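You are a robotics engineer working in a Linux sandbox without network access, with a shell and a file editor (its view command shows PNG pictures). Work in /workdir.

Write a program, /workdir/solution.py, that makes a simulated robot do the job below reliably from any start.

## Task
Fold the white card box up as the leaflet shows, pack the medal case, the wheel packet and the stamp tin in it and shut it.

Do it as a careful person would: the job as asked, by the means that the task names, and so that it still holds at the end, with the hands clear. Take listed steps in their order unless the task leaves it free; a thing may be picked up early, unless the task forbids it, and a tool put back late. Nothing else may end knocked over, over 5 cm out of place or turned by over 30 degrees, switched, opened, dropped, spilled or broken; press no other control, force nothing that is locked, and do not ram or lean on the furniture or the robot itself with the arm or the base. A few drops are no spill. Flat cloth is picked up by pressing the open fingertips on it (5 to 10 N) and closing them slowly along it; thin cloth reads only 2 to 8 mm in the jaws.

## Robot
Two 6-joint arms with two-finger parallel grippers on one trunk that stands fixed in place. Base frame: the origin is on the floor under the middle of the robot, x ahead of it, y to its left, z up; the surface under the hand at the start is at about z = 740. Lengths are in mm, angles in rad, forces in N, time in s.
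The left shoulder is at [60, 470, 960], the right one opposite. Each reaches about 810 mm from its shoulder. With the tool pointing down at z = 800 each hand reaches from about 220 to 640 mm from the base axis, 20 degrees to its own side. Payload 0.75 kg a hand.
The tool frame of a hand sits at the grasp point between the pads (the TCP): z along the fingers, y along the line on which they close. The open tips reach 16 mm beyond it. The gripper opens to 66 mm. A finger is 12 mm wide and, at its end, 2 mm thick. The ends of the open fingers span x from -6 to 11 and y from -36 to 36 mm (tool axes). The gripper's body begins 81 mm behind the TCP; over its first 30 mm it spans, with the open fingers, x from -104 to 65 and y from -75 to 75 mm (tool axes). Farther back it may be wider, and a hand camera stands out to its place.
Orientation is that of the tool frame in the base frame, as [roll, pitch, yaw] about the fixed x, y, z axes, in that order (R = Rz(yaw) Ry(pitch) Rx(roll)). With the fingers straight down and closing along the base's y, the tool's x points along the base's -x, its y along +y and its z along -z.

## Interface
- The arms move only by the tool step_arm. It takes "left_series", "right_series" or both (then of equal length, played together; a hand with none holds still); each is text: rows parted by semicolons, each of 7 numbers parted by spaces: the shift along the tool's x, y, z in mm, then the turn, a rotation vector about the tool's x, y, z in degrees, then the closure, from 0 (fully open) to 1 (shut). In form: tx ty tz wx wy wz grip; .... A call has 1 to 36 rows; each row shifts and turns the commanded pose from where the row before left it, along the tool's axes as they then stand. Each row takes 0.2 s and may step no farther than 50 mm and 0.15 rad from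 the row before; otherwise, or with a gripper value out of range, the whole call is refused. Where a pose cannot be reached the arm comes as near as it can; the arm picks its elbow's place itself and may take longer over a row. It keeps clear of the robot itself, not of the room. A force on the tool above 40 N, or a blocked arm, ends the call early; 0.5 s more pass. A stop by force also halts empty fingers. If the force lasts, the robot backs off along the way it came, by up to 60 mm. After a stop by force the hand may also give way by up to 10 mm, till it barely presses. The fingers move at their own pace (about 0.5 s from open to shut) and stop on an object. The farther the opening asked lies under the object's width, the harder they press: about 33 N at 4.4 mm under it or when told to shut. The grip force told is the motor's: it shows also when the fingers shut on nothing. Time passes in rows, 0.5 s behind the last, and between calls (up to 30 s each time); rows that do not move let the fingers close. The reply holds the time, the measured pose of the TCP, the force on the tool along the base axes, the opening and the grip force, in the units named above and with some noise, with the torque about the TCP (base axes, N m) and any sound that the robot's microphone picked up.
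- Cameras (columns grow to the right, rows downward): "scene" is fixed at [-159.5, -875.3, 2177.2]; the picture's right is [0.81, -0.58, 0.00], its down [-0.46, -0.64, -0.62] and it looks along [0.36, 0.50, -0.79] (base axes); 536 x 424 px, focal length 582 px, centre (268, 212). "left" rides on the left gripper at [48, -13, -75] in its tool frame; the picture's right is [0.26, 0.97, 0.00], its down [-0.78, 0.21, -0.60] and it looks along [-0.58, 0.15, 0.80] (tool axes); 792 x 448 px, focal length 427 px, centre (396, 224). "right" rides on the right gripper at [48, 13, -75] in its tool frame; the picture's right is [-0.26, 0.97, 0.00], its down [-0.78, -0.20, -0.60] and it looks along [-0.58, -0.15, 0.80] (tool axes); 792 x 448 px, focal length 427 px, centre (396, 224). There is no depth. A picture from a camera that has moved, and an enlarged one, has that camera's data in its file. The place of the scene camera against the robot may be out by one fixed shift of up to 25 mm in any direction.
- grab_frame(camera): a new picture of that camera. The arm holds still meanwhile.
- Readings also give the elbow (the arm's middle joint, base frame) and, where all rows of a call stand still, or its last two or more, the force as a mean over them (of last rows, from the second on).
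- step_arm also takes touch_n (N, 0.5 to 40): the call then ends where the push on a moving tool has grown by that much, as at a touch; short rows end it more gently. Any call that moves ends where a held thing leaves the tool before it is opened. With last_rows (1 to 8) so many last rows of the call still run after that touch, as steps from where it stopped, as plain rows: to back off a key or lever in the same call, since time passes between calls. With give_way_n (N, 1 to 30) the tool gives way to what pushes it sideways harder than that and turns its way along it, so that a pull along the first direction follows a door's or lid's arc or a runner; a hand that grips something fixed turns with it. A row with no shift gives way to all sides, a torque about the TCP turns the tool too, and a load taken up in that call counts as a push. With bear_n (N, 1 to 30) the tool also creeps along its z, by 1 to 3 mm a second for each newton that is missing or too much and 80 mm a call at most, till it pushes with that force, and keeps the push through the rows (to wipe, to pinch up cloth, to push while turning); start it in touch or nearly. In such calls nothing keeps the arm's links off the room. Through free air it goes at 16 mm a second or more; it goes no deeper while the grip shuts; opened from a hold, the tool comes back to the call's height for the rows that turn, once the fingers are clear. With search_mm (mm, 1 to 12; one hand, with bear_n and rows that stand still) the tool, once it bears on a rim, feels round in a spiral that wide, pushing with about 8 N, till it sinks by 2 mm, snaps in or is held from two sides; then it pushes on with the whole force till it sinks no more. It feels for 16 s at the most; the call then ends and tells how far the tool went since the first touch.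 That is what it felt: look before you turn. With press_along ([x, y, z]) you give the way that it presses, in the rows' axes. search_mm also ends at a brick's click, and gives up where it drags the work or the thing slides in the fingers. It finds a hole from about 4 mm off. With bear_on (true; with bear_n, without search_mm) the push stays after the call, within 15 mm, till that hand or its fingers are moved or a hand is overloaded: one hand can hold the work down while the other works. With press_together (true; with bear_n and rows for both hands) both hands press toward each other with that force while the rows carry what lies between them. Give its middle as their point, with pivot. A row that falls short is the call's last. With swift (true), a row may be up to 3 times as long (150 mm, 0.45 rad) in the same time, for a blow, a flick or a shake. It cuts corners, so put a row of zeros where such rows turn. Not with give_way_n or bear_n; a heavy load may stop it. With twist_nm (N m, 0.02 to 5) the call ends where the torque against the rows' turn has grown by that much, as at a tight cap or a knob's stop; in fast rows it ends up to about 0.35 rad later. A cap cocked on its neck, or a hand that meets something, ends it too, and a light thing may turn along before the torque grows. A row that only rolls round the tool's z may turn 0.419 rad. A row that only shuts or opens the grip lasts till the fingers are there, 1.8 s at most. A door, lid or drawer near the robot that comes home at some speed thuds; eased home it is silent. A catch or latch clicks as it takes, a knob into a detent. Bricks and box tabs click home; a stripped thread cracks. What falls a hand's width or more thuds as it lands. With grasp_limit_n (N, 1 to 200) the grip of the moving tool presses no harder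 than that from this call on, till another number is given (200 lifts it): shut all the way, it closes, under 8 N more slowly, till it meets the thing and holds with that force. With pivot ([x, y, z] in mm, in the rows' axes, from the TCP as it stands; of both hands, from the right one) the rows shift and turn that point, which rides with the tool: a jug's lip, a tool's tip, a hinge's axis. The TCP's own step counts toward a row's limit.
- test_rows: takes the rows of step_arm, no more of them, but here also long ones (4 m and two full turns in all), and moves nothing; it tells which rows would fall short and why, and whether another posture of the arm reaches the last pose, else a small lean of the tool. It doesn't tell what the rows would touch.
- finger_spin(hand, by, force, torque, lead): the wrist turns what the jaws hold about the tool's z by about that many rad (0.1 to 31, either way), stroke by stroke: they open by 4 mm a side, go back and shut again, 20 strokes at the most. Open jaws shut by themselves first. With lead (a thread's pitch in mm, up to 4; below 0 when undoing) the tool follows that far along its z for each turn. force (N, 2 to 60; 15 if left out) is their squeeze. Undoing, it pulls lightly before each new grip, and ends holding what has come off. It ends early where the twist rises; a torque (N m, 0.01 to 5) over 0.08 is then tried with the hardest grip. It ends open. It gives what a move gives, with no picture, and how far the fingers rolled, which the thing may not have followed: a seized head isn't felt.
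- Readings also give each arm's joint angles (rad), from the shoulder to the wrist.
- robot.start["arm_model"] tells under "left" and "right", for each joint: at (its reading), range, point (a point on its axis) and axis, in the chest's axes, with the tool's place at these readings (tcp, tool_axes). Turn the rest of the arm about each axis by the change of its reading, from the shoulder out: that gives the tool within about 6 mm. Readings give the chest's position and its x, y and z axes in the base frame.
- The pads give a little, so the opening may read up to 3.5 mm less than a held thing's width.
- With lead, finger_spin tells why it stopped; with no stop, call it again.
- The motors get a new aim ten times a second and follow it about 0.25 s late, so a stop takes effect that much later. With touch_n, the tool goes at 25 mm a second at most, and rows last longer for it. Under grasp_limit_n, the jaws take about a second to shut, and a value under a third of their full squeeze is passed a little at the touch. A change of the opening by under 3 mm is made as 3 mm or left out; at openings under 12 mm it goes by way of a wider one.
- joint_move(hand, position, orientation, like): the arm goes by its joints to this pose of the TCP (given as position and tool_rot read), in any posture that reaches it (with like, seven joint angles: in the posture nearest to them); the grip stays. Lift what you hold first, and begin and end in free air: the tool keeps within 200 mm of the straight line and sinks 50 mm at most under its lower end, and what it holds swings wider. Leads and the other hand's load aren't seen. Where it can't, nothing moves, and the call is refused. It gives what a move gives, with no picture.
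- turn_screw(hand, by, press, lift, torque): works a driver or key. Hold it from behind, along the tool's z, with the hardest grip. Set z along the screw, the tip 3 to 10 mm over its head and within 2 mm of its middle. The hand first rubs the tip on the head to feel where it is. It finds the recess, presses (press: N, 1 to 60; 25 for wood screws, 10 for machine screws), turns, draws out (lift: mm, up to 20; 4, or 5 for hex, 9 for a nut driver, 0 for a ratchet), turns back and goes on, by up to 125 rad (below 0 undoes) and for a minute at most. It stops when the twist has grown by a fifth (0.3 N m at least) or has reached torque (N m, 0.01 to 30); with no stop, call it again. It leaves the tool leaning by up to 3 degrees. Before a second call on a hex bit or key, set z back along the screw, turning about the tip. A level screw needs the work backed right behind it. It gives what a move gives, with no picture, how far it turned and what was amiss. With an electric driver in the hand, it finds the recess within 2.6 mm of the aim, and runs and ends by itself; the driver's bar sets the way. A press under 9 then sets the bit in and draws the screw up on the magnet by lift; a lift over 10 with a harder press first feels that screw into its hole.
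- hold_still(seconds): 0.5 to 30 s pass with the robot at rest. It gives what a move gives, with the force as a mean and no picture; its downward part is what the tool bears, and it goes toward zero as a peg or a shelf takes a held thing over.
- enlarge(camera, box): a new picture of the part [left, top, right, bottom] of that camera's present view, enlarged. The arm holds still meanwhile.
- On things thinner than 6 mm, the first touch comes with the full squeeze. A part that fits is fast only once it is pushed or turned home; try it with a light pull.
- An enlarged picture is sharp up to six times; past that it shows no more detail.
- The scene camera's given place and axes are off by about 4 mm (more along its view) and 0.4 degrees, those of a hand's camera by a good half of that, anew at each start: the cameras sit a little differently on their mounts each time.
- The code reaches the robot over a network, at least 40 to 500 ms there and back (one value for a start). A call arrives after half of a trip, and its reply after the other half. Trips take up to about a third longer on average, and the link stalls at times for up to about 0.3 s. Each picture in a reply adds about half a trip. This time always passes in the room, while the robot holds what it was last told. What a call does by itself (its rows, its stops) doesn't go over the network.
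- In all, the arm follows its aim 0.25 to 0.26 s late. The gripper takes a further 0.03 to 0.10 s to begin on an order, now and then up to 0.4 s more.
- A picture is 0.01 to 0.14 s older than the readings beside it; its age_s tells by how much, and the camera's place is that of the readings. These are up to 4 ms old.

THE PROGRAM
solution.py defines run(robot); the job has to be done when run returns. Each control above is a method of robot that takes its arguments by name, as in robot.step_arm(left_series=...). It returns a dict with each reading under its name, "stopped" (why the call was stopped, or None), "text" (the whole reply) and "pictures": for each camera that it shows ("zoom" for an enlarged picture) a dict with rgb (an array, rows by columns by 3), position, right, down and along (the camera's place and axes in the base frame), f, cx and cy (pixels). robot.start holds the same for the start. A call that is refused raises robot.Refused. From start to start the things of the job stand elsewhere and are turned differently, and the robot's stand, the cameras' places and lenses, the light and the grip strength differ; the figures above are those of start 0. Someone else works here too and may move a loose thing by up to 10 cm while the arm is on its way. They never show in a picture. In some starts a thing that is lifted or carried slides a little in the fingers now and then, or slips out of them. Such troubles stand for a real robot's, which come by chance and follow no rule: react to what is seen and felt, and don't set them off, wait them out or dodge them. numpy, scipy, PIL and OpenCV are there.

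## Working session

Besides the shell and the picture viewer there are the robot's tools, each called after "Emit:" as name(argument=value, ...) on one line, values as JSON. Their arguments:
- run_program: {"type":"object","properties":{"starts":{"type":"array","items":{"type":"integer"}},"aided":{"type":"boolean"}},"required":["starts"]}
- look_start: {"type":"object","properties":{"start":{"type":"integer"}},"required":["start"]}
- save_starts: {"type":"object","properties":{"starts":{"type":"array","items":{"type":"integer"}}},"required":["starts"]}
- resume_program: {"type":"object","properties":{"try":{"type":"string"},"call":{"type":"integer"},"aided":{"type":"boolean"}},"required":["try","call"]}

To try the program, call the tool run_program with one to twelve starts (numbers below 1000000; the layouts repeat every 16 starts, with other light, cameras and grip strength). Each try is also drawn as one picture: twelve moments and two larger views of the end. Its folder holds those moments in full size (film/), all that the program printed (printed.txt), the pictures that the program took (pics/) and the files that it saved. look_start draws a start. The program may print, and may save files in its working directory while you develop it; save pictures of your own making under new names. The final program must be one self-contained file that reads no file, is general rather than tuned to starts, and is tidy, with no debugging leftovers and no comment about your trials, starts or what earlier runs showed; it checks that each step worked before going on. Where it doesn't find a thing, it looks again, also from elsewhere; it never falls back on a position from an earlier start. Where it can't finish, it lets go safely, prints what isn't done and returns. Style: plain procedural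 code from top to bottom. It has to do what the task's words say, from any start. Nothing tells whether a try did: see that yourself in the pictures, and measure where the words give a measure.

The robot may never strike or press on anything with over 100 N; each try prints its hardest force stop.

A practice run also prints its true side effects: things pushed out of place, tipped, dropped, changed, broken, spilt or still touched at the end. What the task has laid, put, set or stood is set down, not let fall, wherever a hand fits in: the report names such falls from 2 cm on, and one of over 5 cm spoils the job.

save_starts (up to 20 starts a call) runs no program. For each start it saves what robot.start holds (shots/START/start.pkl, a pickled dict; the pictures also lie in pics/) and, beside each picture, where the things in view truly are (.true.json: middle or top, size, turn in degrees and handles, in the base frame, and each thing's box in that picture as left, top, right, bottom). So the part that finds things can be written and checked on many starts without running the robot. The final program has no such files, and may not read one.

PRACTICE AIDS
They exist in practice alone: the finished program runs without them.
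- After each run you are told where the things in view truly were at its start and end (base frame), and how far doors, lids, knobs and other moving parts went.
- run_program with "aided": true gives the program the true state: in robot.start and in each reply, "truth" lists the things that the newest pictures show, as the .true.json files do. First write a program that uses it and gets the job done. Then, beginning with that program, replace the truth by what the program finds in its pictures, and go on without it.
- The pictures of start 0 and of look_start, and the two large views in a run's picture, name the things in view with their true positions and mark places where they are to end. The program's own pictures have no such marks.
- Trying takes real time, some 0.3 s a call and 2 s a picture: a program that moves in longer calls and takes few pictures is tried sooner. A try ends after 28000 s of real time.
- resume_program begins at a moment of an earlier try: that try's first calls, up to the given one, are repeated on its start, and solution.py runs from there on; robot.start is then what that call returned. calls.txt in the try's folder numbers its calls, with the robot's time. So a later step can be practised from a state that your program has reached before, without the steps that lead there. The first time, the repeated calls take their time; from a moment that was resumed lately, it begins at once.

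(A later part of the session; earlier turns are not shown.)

```bash
cd /workdir/dev; cat x_lib.py; echo ------; tail -n +191 x1.py; cat mk.sh dry.py sheet.py
```

```text
def over(name,tops,targets,spots,F,low=55,Hf=14):
    t0=time.time(); a0=state['folds'].get(name,0)
    cost,P,tg,T,grip=plan_push(name,[a0,(a0+tops[-1])/2,tops[-1]],targets,spots,state['folds'])
    H=other_hand(P); print(name,'cost %.1f'%cost,P,tg,np.round(T[:,2],2),grip[0],np.round(grip[1][:,2],2),round(time.time()-t0,1))
    hold=lambda z=3,f=0,fx=NO_PUSH: hold_pose(grip,z,fx-f*UP)
    def arc(a,f=0,up=0):
        p,i,_=poke({**state['folds'],name:a},name,tg,T); return at(p+up*UP,T,0,f*i)
    go(H,hold(100)); go(P,arc(a0-12,0,80))
    both(6,**{H:[hold(10)],P:[arc(a0-12,0,20)]}); trim(H,P)
    both(3,**{H:[hold(),hold(3,Hf)],P:[arc(a0-12)]}); a=a0
    par=PANELS[name][0]
    for top in tops:
        o='  '
        for b in np.linspace(a,top,4)[1:]:
            move(P,*[arc(c,F) for c in np.linspace(a,b,4)],step=4); a=b; o+=' %d:%s'%(b,ff(name,par))
        move(P,*[arc(c,0) for c in np.linspace(top,low,8)],step=5); a=low; print(o,'rest',ff(name,par),true_box())
    both(6,**{H:[hold(),hold(100)],P:[arc(low,0,80)]})
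    cheat()
def tool(t): return axes(lean(t,Y),Y)
def low(y,z,t,op,fy=0,fz=0): return pad_at(vec(0,y,z),tool(t),Y,op,vec(0,fy,fz))
def front_hold(H,P):
    sw=judge(P,[(pad_at(vec(0,-83,25),tool(0),Y,66),[]),(pad_at(vec(0,-83,40),tool(45),Y,66),[])])[1]
    cost,grip,_=choose_hold(H,[(0,vec(0,y,0)) for y in(40,60)],standing(state['folds']),sw); state['grip']=grip
def hold(z=3,f=0,fx=0): return hold_pose(state['grip'],z,-fx*Y-f*UP)
def out(c,a,r):
    a=np.radians(a); rad,i=-np.cos(a)*Y+np.sin(a)*UP,np.cos(a)*UP+np.sin(a)*Y; return vec(0,c,1.5)+r*rad-1.5*i,rad,i
def precrease(P='right',H='left',top=165,Hf=16):
    op=30; L=49.8; N=13; T=tool(6); c=-133
    def flat(o,h,f=0,dn=0): return pad_at(out(c,0,L+o)[0]+h*UP,T,Y,op,f*Y-dn*UP)
    def arc(a,f,t): p,r,i=out(c,a,L); return pad_at(p,T,Y,op,-f*r+t*i)
    def arc2(a,f):
        p,r,i=out(c,a,L); p=p-9*UP if a<=90 else out(c,a,L-9)[0]+(a-90)/90*4*UP
        if a<45: i=unit(i-r*(45-a)/30)
        return pad_at(p,T,Y,op,f*i)
    front_hold(H,P)
    go(H,hold(90)); go(P,flat(10,70))
    both(6,**{H:[hold(12)],P:[flat(10,12)]}); trim(H,P)
    both(3,**{H:[hold(),hold(3,Hf)],P:[flat(10,0),flat(10,0,0,9)]}); o='  dn %s'%err(P)
    both(3,**{H:[hold(3,Hf,6)],P:[flat(0,0,12,7)]}); o+=' in %s'%err(P)
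    both(3,**{H:[hold(3,Hf,N*.5)],P:[flat(0,0,N,4),flat(0,0,N,0)]}); o+=' un %s'%err(P)
    for a in(10,25,40,55,70,85): move(P,arc(a,N-a/10,min(a*.15,3)),step=3); o+=' %s'%ff(*W)
    both(3,**{H:[hold(3,Hf)],P:[arc(a,0,0),flat(-20,50),flat(6,40),flat(6,4)]})
    o+=' rest '+ff(*W)
    move(P,flat(6,2),flat(0,4),step=3)
    move(P,*[arc2(a,4) for a in np.linspace(40,top,6)],step=3); o+=' %s %s'%(ff(*W),err(P))
    move(P,*[arc2(a,0) for a in np.linspace(top,70,5)],flat(-10,45),flat(-10,90),step=4)
    print(o,'rest',ff(*W),ff(*E),true_box())
def raise_front(P='right',H='left',Hf=16):
    L=49.5
    def arc(a,r,f,t): p,rad,i=out(-81.5,a,r); return pad_at(p,tool(45),Y,66,-f*rad+t*i)
    move(P,low(-160,110,6,66),low(-175,70,45,66),low(-142,30,45,66),low(-142,8,45,66)); trim(P)
    move(P,low(-142,1.4,45,66),low(-142,1.4,45,66,0,-8),step=3); o='dn %s'%err(P)
    both(3,**{H:[hold(3,Hf,6)],P:[low(-131,1.4,45,66,12,-6)]}); o+=' in %s %s'%(err(P),ff(*W))
    move(P,low(-131,1.4,45,66,12,0),*[arc(a,L,12-a/5,4) for a in(10,20,30)],step=3); print(o,ff(*W)); o=''
    for a,r in((35,42),(50,40),(65,40),(80,40),(92,41)): move(P,arc(a,r,0,6),step=3); o+=' %d:%s,%s'%(a,ff(*W),ff(*E))
    print(o,true_box())
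def press_ears(P='right'):
    opts=[(abs(t)*.05,axes(lean(t,Y),r*X)) for t in(0,15,30) for r in(1,-1)]
    def pose(T,z,f=0): return at(vec(0,-81,z)-3.5*T[:,0],T,66,-f*UP)
    cost,T,_=choose(P,opts,lambda T:[(pose(T,40),[]),(pose(T,100),[])]); print(cost,T[:,2],T[:,1])
    go(P,pose(T,110)); move(P,pose(T,62)); trim(P)
    move(P,pose(T,38),pose(T,38,5),step=3); print(ff(*E),err(P)); move(P,pose(T,110)); print(ff(*E))
def tuck(psi,f,r=38):
    a=np.radians(psi); y,z=-74.7+r*np.cos(a)+1.5*np.sin(a),49.5-r*np.sin(a)+1.5*np.cos(a)
    t=np.radians(np.interp(psi,(-30,0,30,70),(38,18,5,-3))); op=(y+83)/np.cos(t)
    return low(-83,z-op*np.sin(t),np.degrees(t),op,np.interp(psi,(0,60),(5,1)),-f)
def tuck(psi,z0,f,fy,r=33):
    a=np.radians(psi); y,z=-74.7+r*np.cos(a)+1.5*np.sin(a),49.5-r*np.sin(a)+1.5*np.cos(a)
    return low(-83,z0,np.degrees(np.arctan2(z-z0,y+83)),np.hypot(z-z0,y+83),fy,-f)
def stiffness(hand,q):
    tips=[p+TIP*R[:,2] for p,R in (forward(hand,q+d) for d in np.vstack([np.zeros(6),1e-4*np.eye(6)]))]
    J=(np.array(tips[1:])-tips[0])/1e-4
    return np.linalg.inv(J.T@(J/STIFFNESS[:,None]))
def miss(hand):
    (p,R),(pa,Ra)=pose_now(hand),pose_aimed(hand); return pa+TIP*Ra[:,2]-p-TIP*R[:,2]
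def follow(hand,poses,limit=8,gain=.7,extra=NO_PUSH,log=None):
    for p,R,op,push in poses:
        move(hand,(p,R,op,push+extra),step=3)
        if log: print('   ',log(),err(hand),np.round(rot_z(-state['box'][2])@(push+extra),1))
        extra=extra+gain*stiffness(hand,state['aim'][hand])@miss(hand); extra=extra*min(1,limit/(np.linalg.norm(extra)+1e-9))
    return extra
def pinch_side(P,s,y=-30):
    opts=[(abs(t)*.05,(t,r)) for t in range(-30,31,10) for r in(1,-1)]
    def pose(o,z,op,tilt=0):
        Q=rot_y(np.radians(-s*tilt)); return at(vec(86.6*s,y,1.5)+Q@vec(0,0,z),Q@axes(lean(o[0],Y),o[1]*X),op)
    cost,o,_=choose(P,opts,lambda o:[(pose(o,25,30),[]),(pose(o,90,30),[])]); print(cost,o)
    go(P,pose(o,100,36,-6)); move(P,pose(o,60,36,-6)); trim(P)
    move(P,pose(o,24,36,-6),pose(o,24,16,0),pose(o,24,0,6),step=4); still(.5); print(ff(*E),err(P),opn(P))
    move(P,pose(o,24,30,0),pose(o,100,30,0),step=6); print(ff(*E))
def raise_front(P='right',H='left',Hf=16):
    L=49.5
    def arc(a,r,f,t): p,rad,i=out(-81.5,a,r); return pad_at(p,tool(45),Y,66,-f*rad+t*i)
    go(P,low(-175,90,45,66)); move(P,low(-175,70,45,66),low(-142,30,45,66),low(-142,8,45,66)); trim(P)
    move(P,low(-142,1.4,45,66),low(-142,1.4,45,66,0,-8),step=3); o='dn %s'%err(P)
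    both(3,**{H:[hold(3,Hf,6)],P:[low(-131,1.4,45,66,12,-6)]}); o+=' in %s %s'%(err(P),ff(*W))
    move(P,low(-131,1.4,45,66,12,0),*[arc(a,L,12-a/5,4) for a in(10,20,30)],step=3); print(o,ff(*W)); o=''
    return follow(P,[arc(a,r,0,3) for a,r in((35,40),(45,37),(55,37),(65,37),(75,36),(83,33),(90,30))],log=lambda:ff(*W)+' '+ff(*E))
def raise_front(P='right',H='left',Hf=16):
    L=49.5; log=lambda:ff(*W)+' '+ff(*E)
    def arc(a,r,f,t,tl=45): p,rad,i=out(-81.5,a,r); return pad_at(p,tool(tl),Y,66,-f*rad+t*i)
    go(P,low(-175,90,45,66)); move(P,low(-175,70,45,66),low(-142,30,45,66),low(-142,8,45,66)); trim(P)
    move(P,low(-142,1.4,45,66),low(-142,1.4,45,66,0,-8),step=3); o='dn %s'%err(P)
    both(3,**{H:[hold(3,Hf,6)],P:[low(-131,1.4,45,66,12,-6)]}); o+=' in %s %s'%(err(P),ff(*W))
    move(P,low(-131,1.4,45,66,12,0),*[arc(a,L,12-a/5,4) for a in(10,20,30)],step=3); print(o,ff(*W)); o=''
    move(P,*[arc(a,L,12-a/6,4) for a in(40,50,60,68)],step=3); print(log(),err(P))
    both(4,**{H:[hold(3,Hf,2)],P:[arc(68,L,0,0),arc(50,L+3,0,0),low(-135,35,45,66),low(-130,22,50,66)]}); print(log(),err(P)); trim(P); save('b')
    return follow(P,[arc(a,r,0,(a-30)/20,50) for a,r in((35,37),(45,37),(55,37),(65,37),(75,37),(83,35),(89,32))],gain=.5,log=log)
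def lift(name,shifts,spots,N=13,tilt=6,Hf=17,op=30,top=140,F=5):
    t0=time.time(); cost,P,shift,T,grip=plan_raise(name,[(0,s) for s in shifts],spots,state['folds'],tilt)
    H=other_hand(P); print(name,'cost %.1f'%cost,P,shift,np.round(T[:,2],2),grip[0],np.round(grip[1][:,2],2),round(time.time()-t0,1))
    _,n,along,L=crease(name); par=PANELS[name][0]
    hold=lambda z=3,f=0,fx=0: hold_pose(grip,z,fx*n-f*UP)
    def flat(out,h,f=0,dn=0): return pad_at(outside(name,0,L+out,shift)[0]+h*UP,T,-n,op,-f*n-dn*UP)
    def arc(a,f,t):
        p,r,i=outside(name,a,L,shift); return pad_at(p,T,-n,op,-f*r+t*i)
    def arc2(a,f):
        p,r,i=outside(name,a,L,shift)
        p=p-9*UP if a<=90 else outside(name,a,L-9,shift)[0]
        if a<45: i=unit(i-r*(45-a)/30)
        return pad_at(p,T,-n,op,f*i)
    go(H,hold(100)); go(P,flat(10,90))
    both(6,**{H:[hold(14)],P:[flat(10,12)]}); trim(H,P)
    both(3,**{H:[hold(),hold(3,Hf)],P:[flat(10,0),flat(10,0,0,9)]}); o='  dn %s'%err(P)
    both(3,**{H:[hold(3,Hf,N*.5)],P:[flat(0,0,N,7)]}); o+=' in %s'%err(P)
    move(P,flat(0,0,N,4),flat(0,0,N,0),*[arc(a,N,min(a*.3,6)) for a in(8,16,24,32,40,48)],step=3); o+=' '+ff(name,par)
    both(3,**{H:[hold(3,Hf)],P:[arc(48,0,0),flat(6,34),flat(6,4)]})
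    print(o,'rest',ff(name),true_box()); o='  '
    move(P,flat(6,2),flat(0,2),step=3); e=NO_PUSH
    for a in np.linspace(25,top,7):
        e=follow(P,[arc2(a,F*min(1,a/120))],8,.5,e); o+=' %d:%s %s'%(a,ff(name),err(P))
    move(P,*[arc2(a,0) for a in np.linspace(top,70,6)],step=4)
    print(o,'rest',ff(name),true_box())
    both(6,**{H:[hold(),hold(100)],P:[flat(-15,40),flat(-15,100)]})
    cheat()
def lift_test(name,shifts,spots,trials,Hf=18,op=30):
    cost,P,shift,T,grip=plan_raise(name,[(0,s) for s in shifts],spots,state['folds'],6)
    H=other_hand(P); print(name,'cost %.1f'%cost,P,shift,np.round(T[:,2],2),grip[0],np.round(grip[1][:,2],2))
    _,n,along,L=crease(name); par=PANELS[name][0]
    hold=lambda z=3,f=0,fx=0: hold_pose(grip,z,fx*n-f*UP)
    def flat(out,h,f=0,dn=0): return pad_at(outside(name,0,L+out,shift)[0]+h*UP,T,-n,op,-f*n-dn*UP)
    def arc(a,f,t):
        p,r,i=outside(name,a,L,shift); return pad_at(p,T,-n,op,-f*r+t*i)
    go(H,hold(100)); go(P,flat(10,90))
    both(6,**{H:[hold(14)],P:[flat(10,12)]}); trim(H,P)
    for N in trials:
        both(3,**{H:[hold(),hold(3,Hf)],P:[flat(10,0),flat(10,0,0,9)]}); o='N %d dn %s'%(N,err(P))
        both(3,**{H:[hold(3,Hf,N*.55)],P:[flat(0,0,N,7)]}); o+=' in %s'%err(P)
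        move(P,flat(0,0,N,4),flat(0,0,N,0),step=3); print(o,' un %s'%err(P),boxF(P))
        for a in(4,8,12,16,24,32,40):
            move(P,arc(a,N,min(a*.3,6)),step=3); print('  ',a,ff(name,par),np.round(tipb(P)-(rot_z(-state['box'][2])@(arc(0,0,0)[0]+TIP*arc(0,0,0)[1][:,2]-box_frame(state['box'])[1])),1),boxF(P))
        both(3,**{H:[hold(3,Hf)],P:[arc(40,0,0),flat(10,34),flat(10,12)]}); print('rest',ff(name),true_box())
        if truth()[1].get(name,0)>4: break
def lift(name,shifts,spots,N=14,tilt=6,Hf=17,op=30,top=140,F=5):
    t0=time.time(); cost,P,shift,T,grip=plan_raise(name,[(0,s) for s in shifts],spots,state['folds'],tilt)
    H=other_hand(P); print(name,'cost %.1f'%cost,P,shift,np.round(T[:,2],2),grip[0],np.round(grip[1][:,2],2),round(time.time()-t0,1))
    _,n,along,L=crease(name); par=PANELS[name][0]
    hold=lambda z=3,f=0,fx=0: hold_pose(grip,z,fx*n-f*UP)
    def flat(out,h,f=0,dn=0): return pad_at(outside(name,0,L+out,shift)[0]+h*UP,T,-n,op,-f*n-dn*UP)
    def arc(a,f,t,drop=0):
        p,r,i=outside(name,a,L,shift)
        p=p-drop*UP if a<=90 else outside(name,a,L-drop,shift)[0]
        return pad_at(p,T,-n,op,-f*r+t*i)
    go(H,hold(100)); go(P,flat(10,90))
    both(6,**{H:[hold(14)],P:[flat(10,12)]}); trim(H,P)
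    both(3,**{H:[hold(),hold(3,Hf)],P:[flat(10,0),flat(10,0,0,9)]}); o='  dn %s'%err(P)
    both(3,**{H:[hold(3,Hf,N*.5)],P:[flat(0,0,N,7)]}); o+=' in %s'%err(P)
    move(P,flat(0,0,N,4),flat(0,0,N,0),*[arc(a,N,min(a*.3,5)) for a in(9,18,28)],step=4); o+=' %s %s'%(ff(name,par),err(P))
    keep=state['trim'][P]; k=rise(P,arc(28,N,5)); o+=' rise%d %s %s'%(k,ff(name),err(P)); state['trim'][P]=keep
    both(4,**{H:[hold(3,Hf)],P:[arc(28,0,0),flat(8,20),flat(8,0),flat(8,0,0,6)]}); o+=' rest '+ff(name)
    both(3,**{H:[hold(3,Hf,5)],P:[flat(0,0,10,4)]}); o+=' in %s %s'%(err(P),ff(name))
    move(P,flat(0,0,10,0),arc(18,10,3,5),arc(30,8,3,6),step=4); o+=' %s %s'%(ff(name),err(P))
    k=rise(P,arc(30,8,3,6)); move(P,arc(42,5,3,8),step=4); o+=' rise%d %s %s'%(k,ff(name),err(P)); state['trim'][P]=keep
    print(o,true_box()); o='  '; e=NO_PUSH
    for a in np.linspace(60,top,6):
        e=follow(P,[arc(a,0,F*min(1,a/120),9)],8,.5,e); o+=' %d:%s %s'%(a,ff(name),err(P))
    both(4,**{H:[hold(3,Hf)],P:[arc(a,0,0,9) for a in np.linspace(top,70,6)]})
    print(o,'rest',ff(name),true_box())
    both(6,**{H:[hold(),hold(100)],P:[flat(-15,40),flat(-15,100)]})
    cheat()

def rise(hand,pose,limit=9,tries=4):
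    """go to pose and add lift until the tips are as high as asked"""
    p,R,op,push=pose; extra=0; K=stiffness(hand,state['aim'][hand])
    for k in range(tries):
        lack=miss(hand)[2]
        if lack<2.5: break
        extra+=min(lack*.7,6); move(hand,(p+extra*UP,R,op,push),step=3) if False else None
        state['trim'][hand]=state['trim'][hand]-(inverse(hand,p+min(lack*.7,6)*UP,R,like=state['aim'][hand],strict=False)-inverse(hand,p,R,like=state['aim'][hand],strict=False))
        move(hand,pose)
    return k
------
def run(robot):
    load(robot)
    lift('wing-',(200,220,240),[vec(x,y,0) for x in(35,15,-5) for y in(180,200,220,240)],top=178); save('b')
    snap(170,(0,130,0))
#!/bin/bash
# usage: mk.sh EXP.py [run_dir_prefix state_tag]
cd /workdir/dev; cat a_base.py b_model.py c_vision.py d_motion.py $(ls e_*.py f_*.py g_*.py 2>/dev/null) dbg.py > L.py
cp L.py ../solution.py
if [ -n "$2" ]; then python3 - "$2" "$3" >> ../solution.py <<'P'
import sys,glob,base64,zlib,pickle
d=glob.glob('/workdir/runs/'+sys.argv[1]+'*')[0]; b=open(d+'/state_%s.pkl'%sys.argv[2],'rb').read()
print('STATE=%r'%base64.b64encode(zlib.compress(b)).decode())
t=pickle.loads(b)['clock']
c=[l.split() for l in open(d+'/calls.txt')]; c=[l for l in c if len(l)>3 and l[3] in('step_arm','hold_still','joint_move')]
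m=min(c,key=lambda l:abs(float(l[1])-t)); print('resume',d.split('/')[-1],m,t,file=sys.stderr)
P
fi
cat "$1" >> ../solution.py; python3 -m py_compile ../solution.py
import sys,runpy,numpy as np,io,contextlib
from scipy.spatial.transform import Rotation as Ro
g=runpy.run_path('/workdir/solution.py'); G=g['run'].__globals__; state=G['state']
class Fake:
    class Refused(Exception): pass
    def __init__(s): s.start={}; s.t=0; s.pose=None
    def rep(s):
        if s.pose is None: s.pose={h:[state['command'][h][0].copy(),state['command'][h][1].copy(),state['opening'][h]] for h in('left','right')}
        r={'clock':s.t,'stopped':None,'text':'','truth':[{'name':'white card box','centre':[*state['box'][:2],0],'yaw':np.degrees(state['box'][2]),'tilt':0}]}
        for h,(p,R,o) in s.pose.items():
            q=G['inverse'](h,p,R,like=state['aim'][h],strict=False)
            r.update({h+'_position':list(p),h+'_tool_rot':list(Ro.from_matrix(R).as_euler('xyz')),h+'_ft_force':np.zeros(3),h+'_ft_torque':np.zeros(3),h+'_opening':o,h+'_finger_force':0,h+'_joint angles':list(np.insert(q,2,0))})
        return r
    def hold_still(s,seconds): s.t+=seconds; return s.rep()
    def step_arm(s,**k):
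        s.rep()
        for h in('left','right'):
            if h+'_series' in k:
                rows=np.array([[float(v) for v in r.split()] for r in k[h+'_series'].split(';')])
                assert len(rows)<=36 and np.linalg.norm(rows[:,:3],axis=1).max()<=50 and np.radians(np.linalg.norm(rows[:,3:6],axis=1)).max()<=.15,'refused'
                for r in rows:
                    p,R,_=s.pose[h]; s.pose[h]=[p+R@r[:3],R@G['rot'](np.radians(r[3:6])),66*(1-r[6])]
        s.t+=.2*len(rows)+.5
        return s.rep()
    def grab_frame(s,camera,box=None):
        p={'rgb':np.zeros((20,20,3),'u1'),'position':[0,0,2000],'right':[1,0,0],'down':[0,-1,0],'along':[0,0,-1],'f':500,'cx':10,'cy':10}
        return {'pictures':{camera:p,'zoom':p},'truth':[]}
    enlarge=grab_frame
import os; os.chdir('/tmp')
out=io.StringIO()
try:
    with contextlib.redirect_stdout(out): g['run'](Fake())
    print('dry ok', state['reply']['clock'])
except Exception as e:
    import traceback; print(out.getvalue()[-400:]); print(''.join(traceback.format_exc().splitlines(True)[-9:]))
if len(sys.argv)>1: print(out.getvalue())
import sys,glob
from PIL import Image, ImageDraw
# usage: sheet.py RUNPREFIX pattern [cols] [width] [indices]
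d=sorted(glob.glob('/workdir/runs/'+sys.argv[1]+'*'))[0]
fs=sorted(glob.glob(d+'/pics/*'+sys.argv[2]+'*.png'))
cols=int(sys.argv[3]) if len(sys.argv)>3 else 2; w=int(sys.argv[4]) if len(sys.argv)>4 else 600
if len(sys.argv)>5: fs=eval('fs['+sys.argv[5]+']') if ':' in sys.argv[5] else [fs[int(i)] for i in sys.argv[5].split(',')]
ims=[Image.open(f).convert('RGB') for f in fs]; ims=[i.resize((w,int(i.height*w/i.width)),Image.LANCZOS) for i in ims]
h=max(i.height for i in ims); S=Image.new('RGB',(cols*w,h*((len(ims)+cols-1)//cols)))
for k,i in enumerate(ims):
    ImageDraw.Draw(i).text((4,4),fs[k].split('/')[-1],fill=(255,255,0)); S.paste(i,(k%cols*w,k//cols*h))
S.save('/workdir/pics/s.png'); print(len(ims),S.size)
```

Emit:
resume_program(try="053_start15", call=351, aided=true)

```text
start 15: the program ran to its end; ended at 1147 s after 21 calls; force stops 0; side effects: none; picture: runs/055_start15/film.png
truly, at the start (base frame, mm): white card box middle [417.0, 15.0, 741.0], turned 21.0 degrees; medal case middle [570.0, -329.0, 750.0], turned -107.0 degrees; white card box inside top [416.0, 17.0, 743.0], turned 21.0 degrees; wheel packet middle [283.0, 394.0, 750.0], turned -119.0 degrees; stamp tin middle [459.0, -278.0, 749.0], turned -36.0 degrees; white card box back wall middle [379.0, 114.0, 741.0], turned to -0.0 degrees (shut 90.0, open 0.0); white card box left back ear middle [276.0, 73.0, 741.0], turned to 0.0 degrees (shut 90.0, open 0.0); white card box left front ear middle [353.0, -125.0, 741.0], turned to -0.0 degrees (shut 90.0, open 0.0); white card box lid middle [342.0, 207.0, 741.0], turned to 0.0 degrees (shut 90.0, open 0.0); white card box left lid wing middle [248.0, 174.0, 741.0], turned to 0.0 degrees (shut 90.0,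 open 0.0); white card box left side middle [314.0, -25.0, 741.0], turned to 0.0 degrees (shut 90.0, open 0.0); white card box front wall middle [455.0, -83.0, 741.0], turned to -0.0 degrees (shut 90.0, open 0.0); white card box right back ear middle [482.0, 153.0, 741.0], turned to 0.0 degrees (shut 90.0, open 0.0); white card box wall top middle [465.0, -109.0, 741.0], turned to -0.0 degrees (shut 90.0, open 0.0); white card box inner wall middle [475.0, -134.0, 741.0], turned to 0.0 degrees (shut 90.0, open 0.0); white card box right lid wing middle [435.0, 247.0, 741.0], turned to 0.0 degrees (shut 90.0, open 0.0)
truly, at the end (base frame, mm): white card box middle [416.0, -80.0, 742.0], turned 2.0 degrees; medal case middle [570.0, -329.0, 750.0], turned -107.0 degrees; white card box inside top [416.0, -78.0, 743.0], turned 2.0 degrees; wheel packet middle [283.0, 394.0, 750.0], turned -119.0 degrees; stamp tin middle [459.0, -278.0, 749.0], turned -36.0 degrees; white card box lid flap middle [407.0, 203.0, 761.0], turned to 89.5 degrees (shut 90.0, open 0.0); white card box wall top middle [419.0, -158.0, 790.0], turned to 89.0 degrees (shut 90.0, open 0.0); white card box front wall middle [419.0, -162.0, 766.0], turned to 89.4 degrees (shut 90.0, open 0.0); white card box inner wall middle [419.0, -155.0, 766.0], turned to 90.2 degrees (shut 90.0, open 0.0); white card box left lid wing middle [309.0, 126.0, 742.0], turned to 0.2 degrees (shut 90.0, open 0.0); white card box lid middle [410.0, 126.0, 741.0], turned to 0.0 degrees (shut 90.0, open 0.0); white card box left side middle [329.0, -83.0, 766.0], turned to 89.1 degrees (shut 90.0, open 0.0); white card box right lid wing middle [491.0, 132.0, 760.0], turned to 93.3 degrees (shut 90.0, open 0.0)
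truly, parts that move: white card box back wall turns from 90 (shut) to 0 (open) degrees: -0 at the start, -0 to -0 on the way, -0 at the end; white card box left back ear turns from 90 (shut) to 0 (open) degrees: 0 at the start, 0 to 84.7 on the way, 84.7 at the end; white card box left front ear turns from 90 (shut) to 0 (open) degrees: -0 at the start, -0 to -0 on the way, -0 at the end; white card box lid turns from 90 (shut) to 0 (open) degrees: 0 at the start, 0 to 0 on the way, 0 at the end; white card box left lid wing turns from 90 (shut) to 0 (open) degrees: 0 at the start, 0 to 0.2 on the way, 0.2 at the end; white card box left side turns from 90 (shut) to 0 (open) degrees: 0 at the start, 0 to 89.1 on the way, 89.1 at the end; white card box front wall turns from 90 (shut) to 0 (open) degrees: -0 at the start, -0 to 89.4 on the way, 89.4 at the end; white card box right back ear turns from 90 (shut) to 0 (open) degrees: 0 at the start, 0 to 87 on the way, 86.9 at the end
wing- cost 11.7 right 200 [ 0.08  0.59 -0.8 ] [ 15. 220.   0.] [-0.   -0.64 -0.77] 2.1
  dn [-0.3  1.  -1.2] in [ 2.4 -0.5 -0.9] 0/0 [ 75.1 -31.8   4.6] rise0 0 [ 75.1 -31.8   4.6] rest 0 in [ 3.4 -2.3 -0.7] 0 0 [12.7 -5.3 -1.3] rise0 0 [ 30.2 -12.4   2.3] (array([416., -80.]), 2.0)
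   60:0 [13.7 -3.8  4. ] 83:0 [ 9.7 -4.2 -1. ] 107:0 [ 8.3 -5.9 -3.4] 130:0 [-0.5 -4.4 -6.6] 154:0 [-9.7  0.5 -8.3] 178:0 [-11.5   3.9  -2.4] rest 0 (array([416., -80.]), 2.0)
  box [417. -85.] 1 back ear+=87 back ear-=85 flap=90 front=89 front ear+=90 front ear-=90 inner=90 side+=90 side-=89 top=89 wing+=93
saved b 1145.8
```

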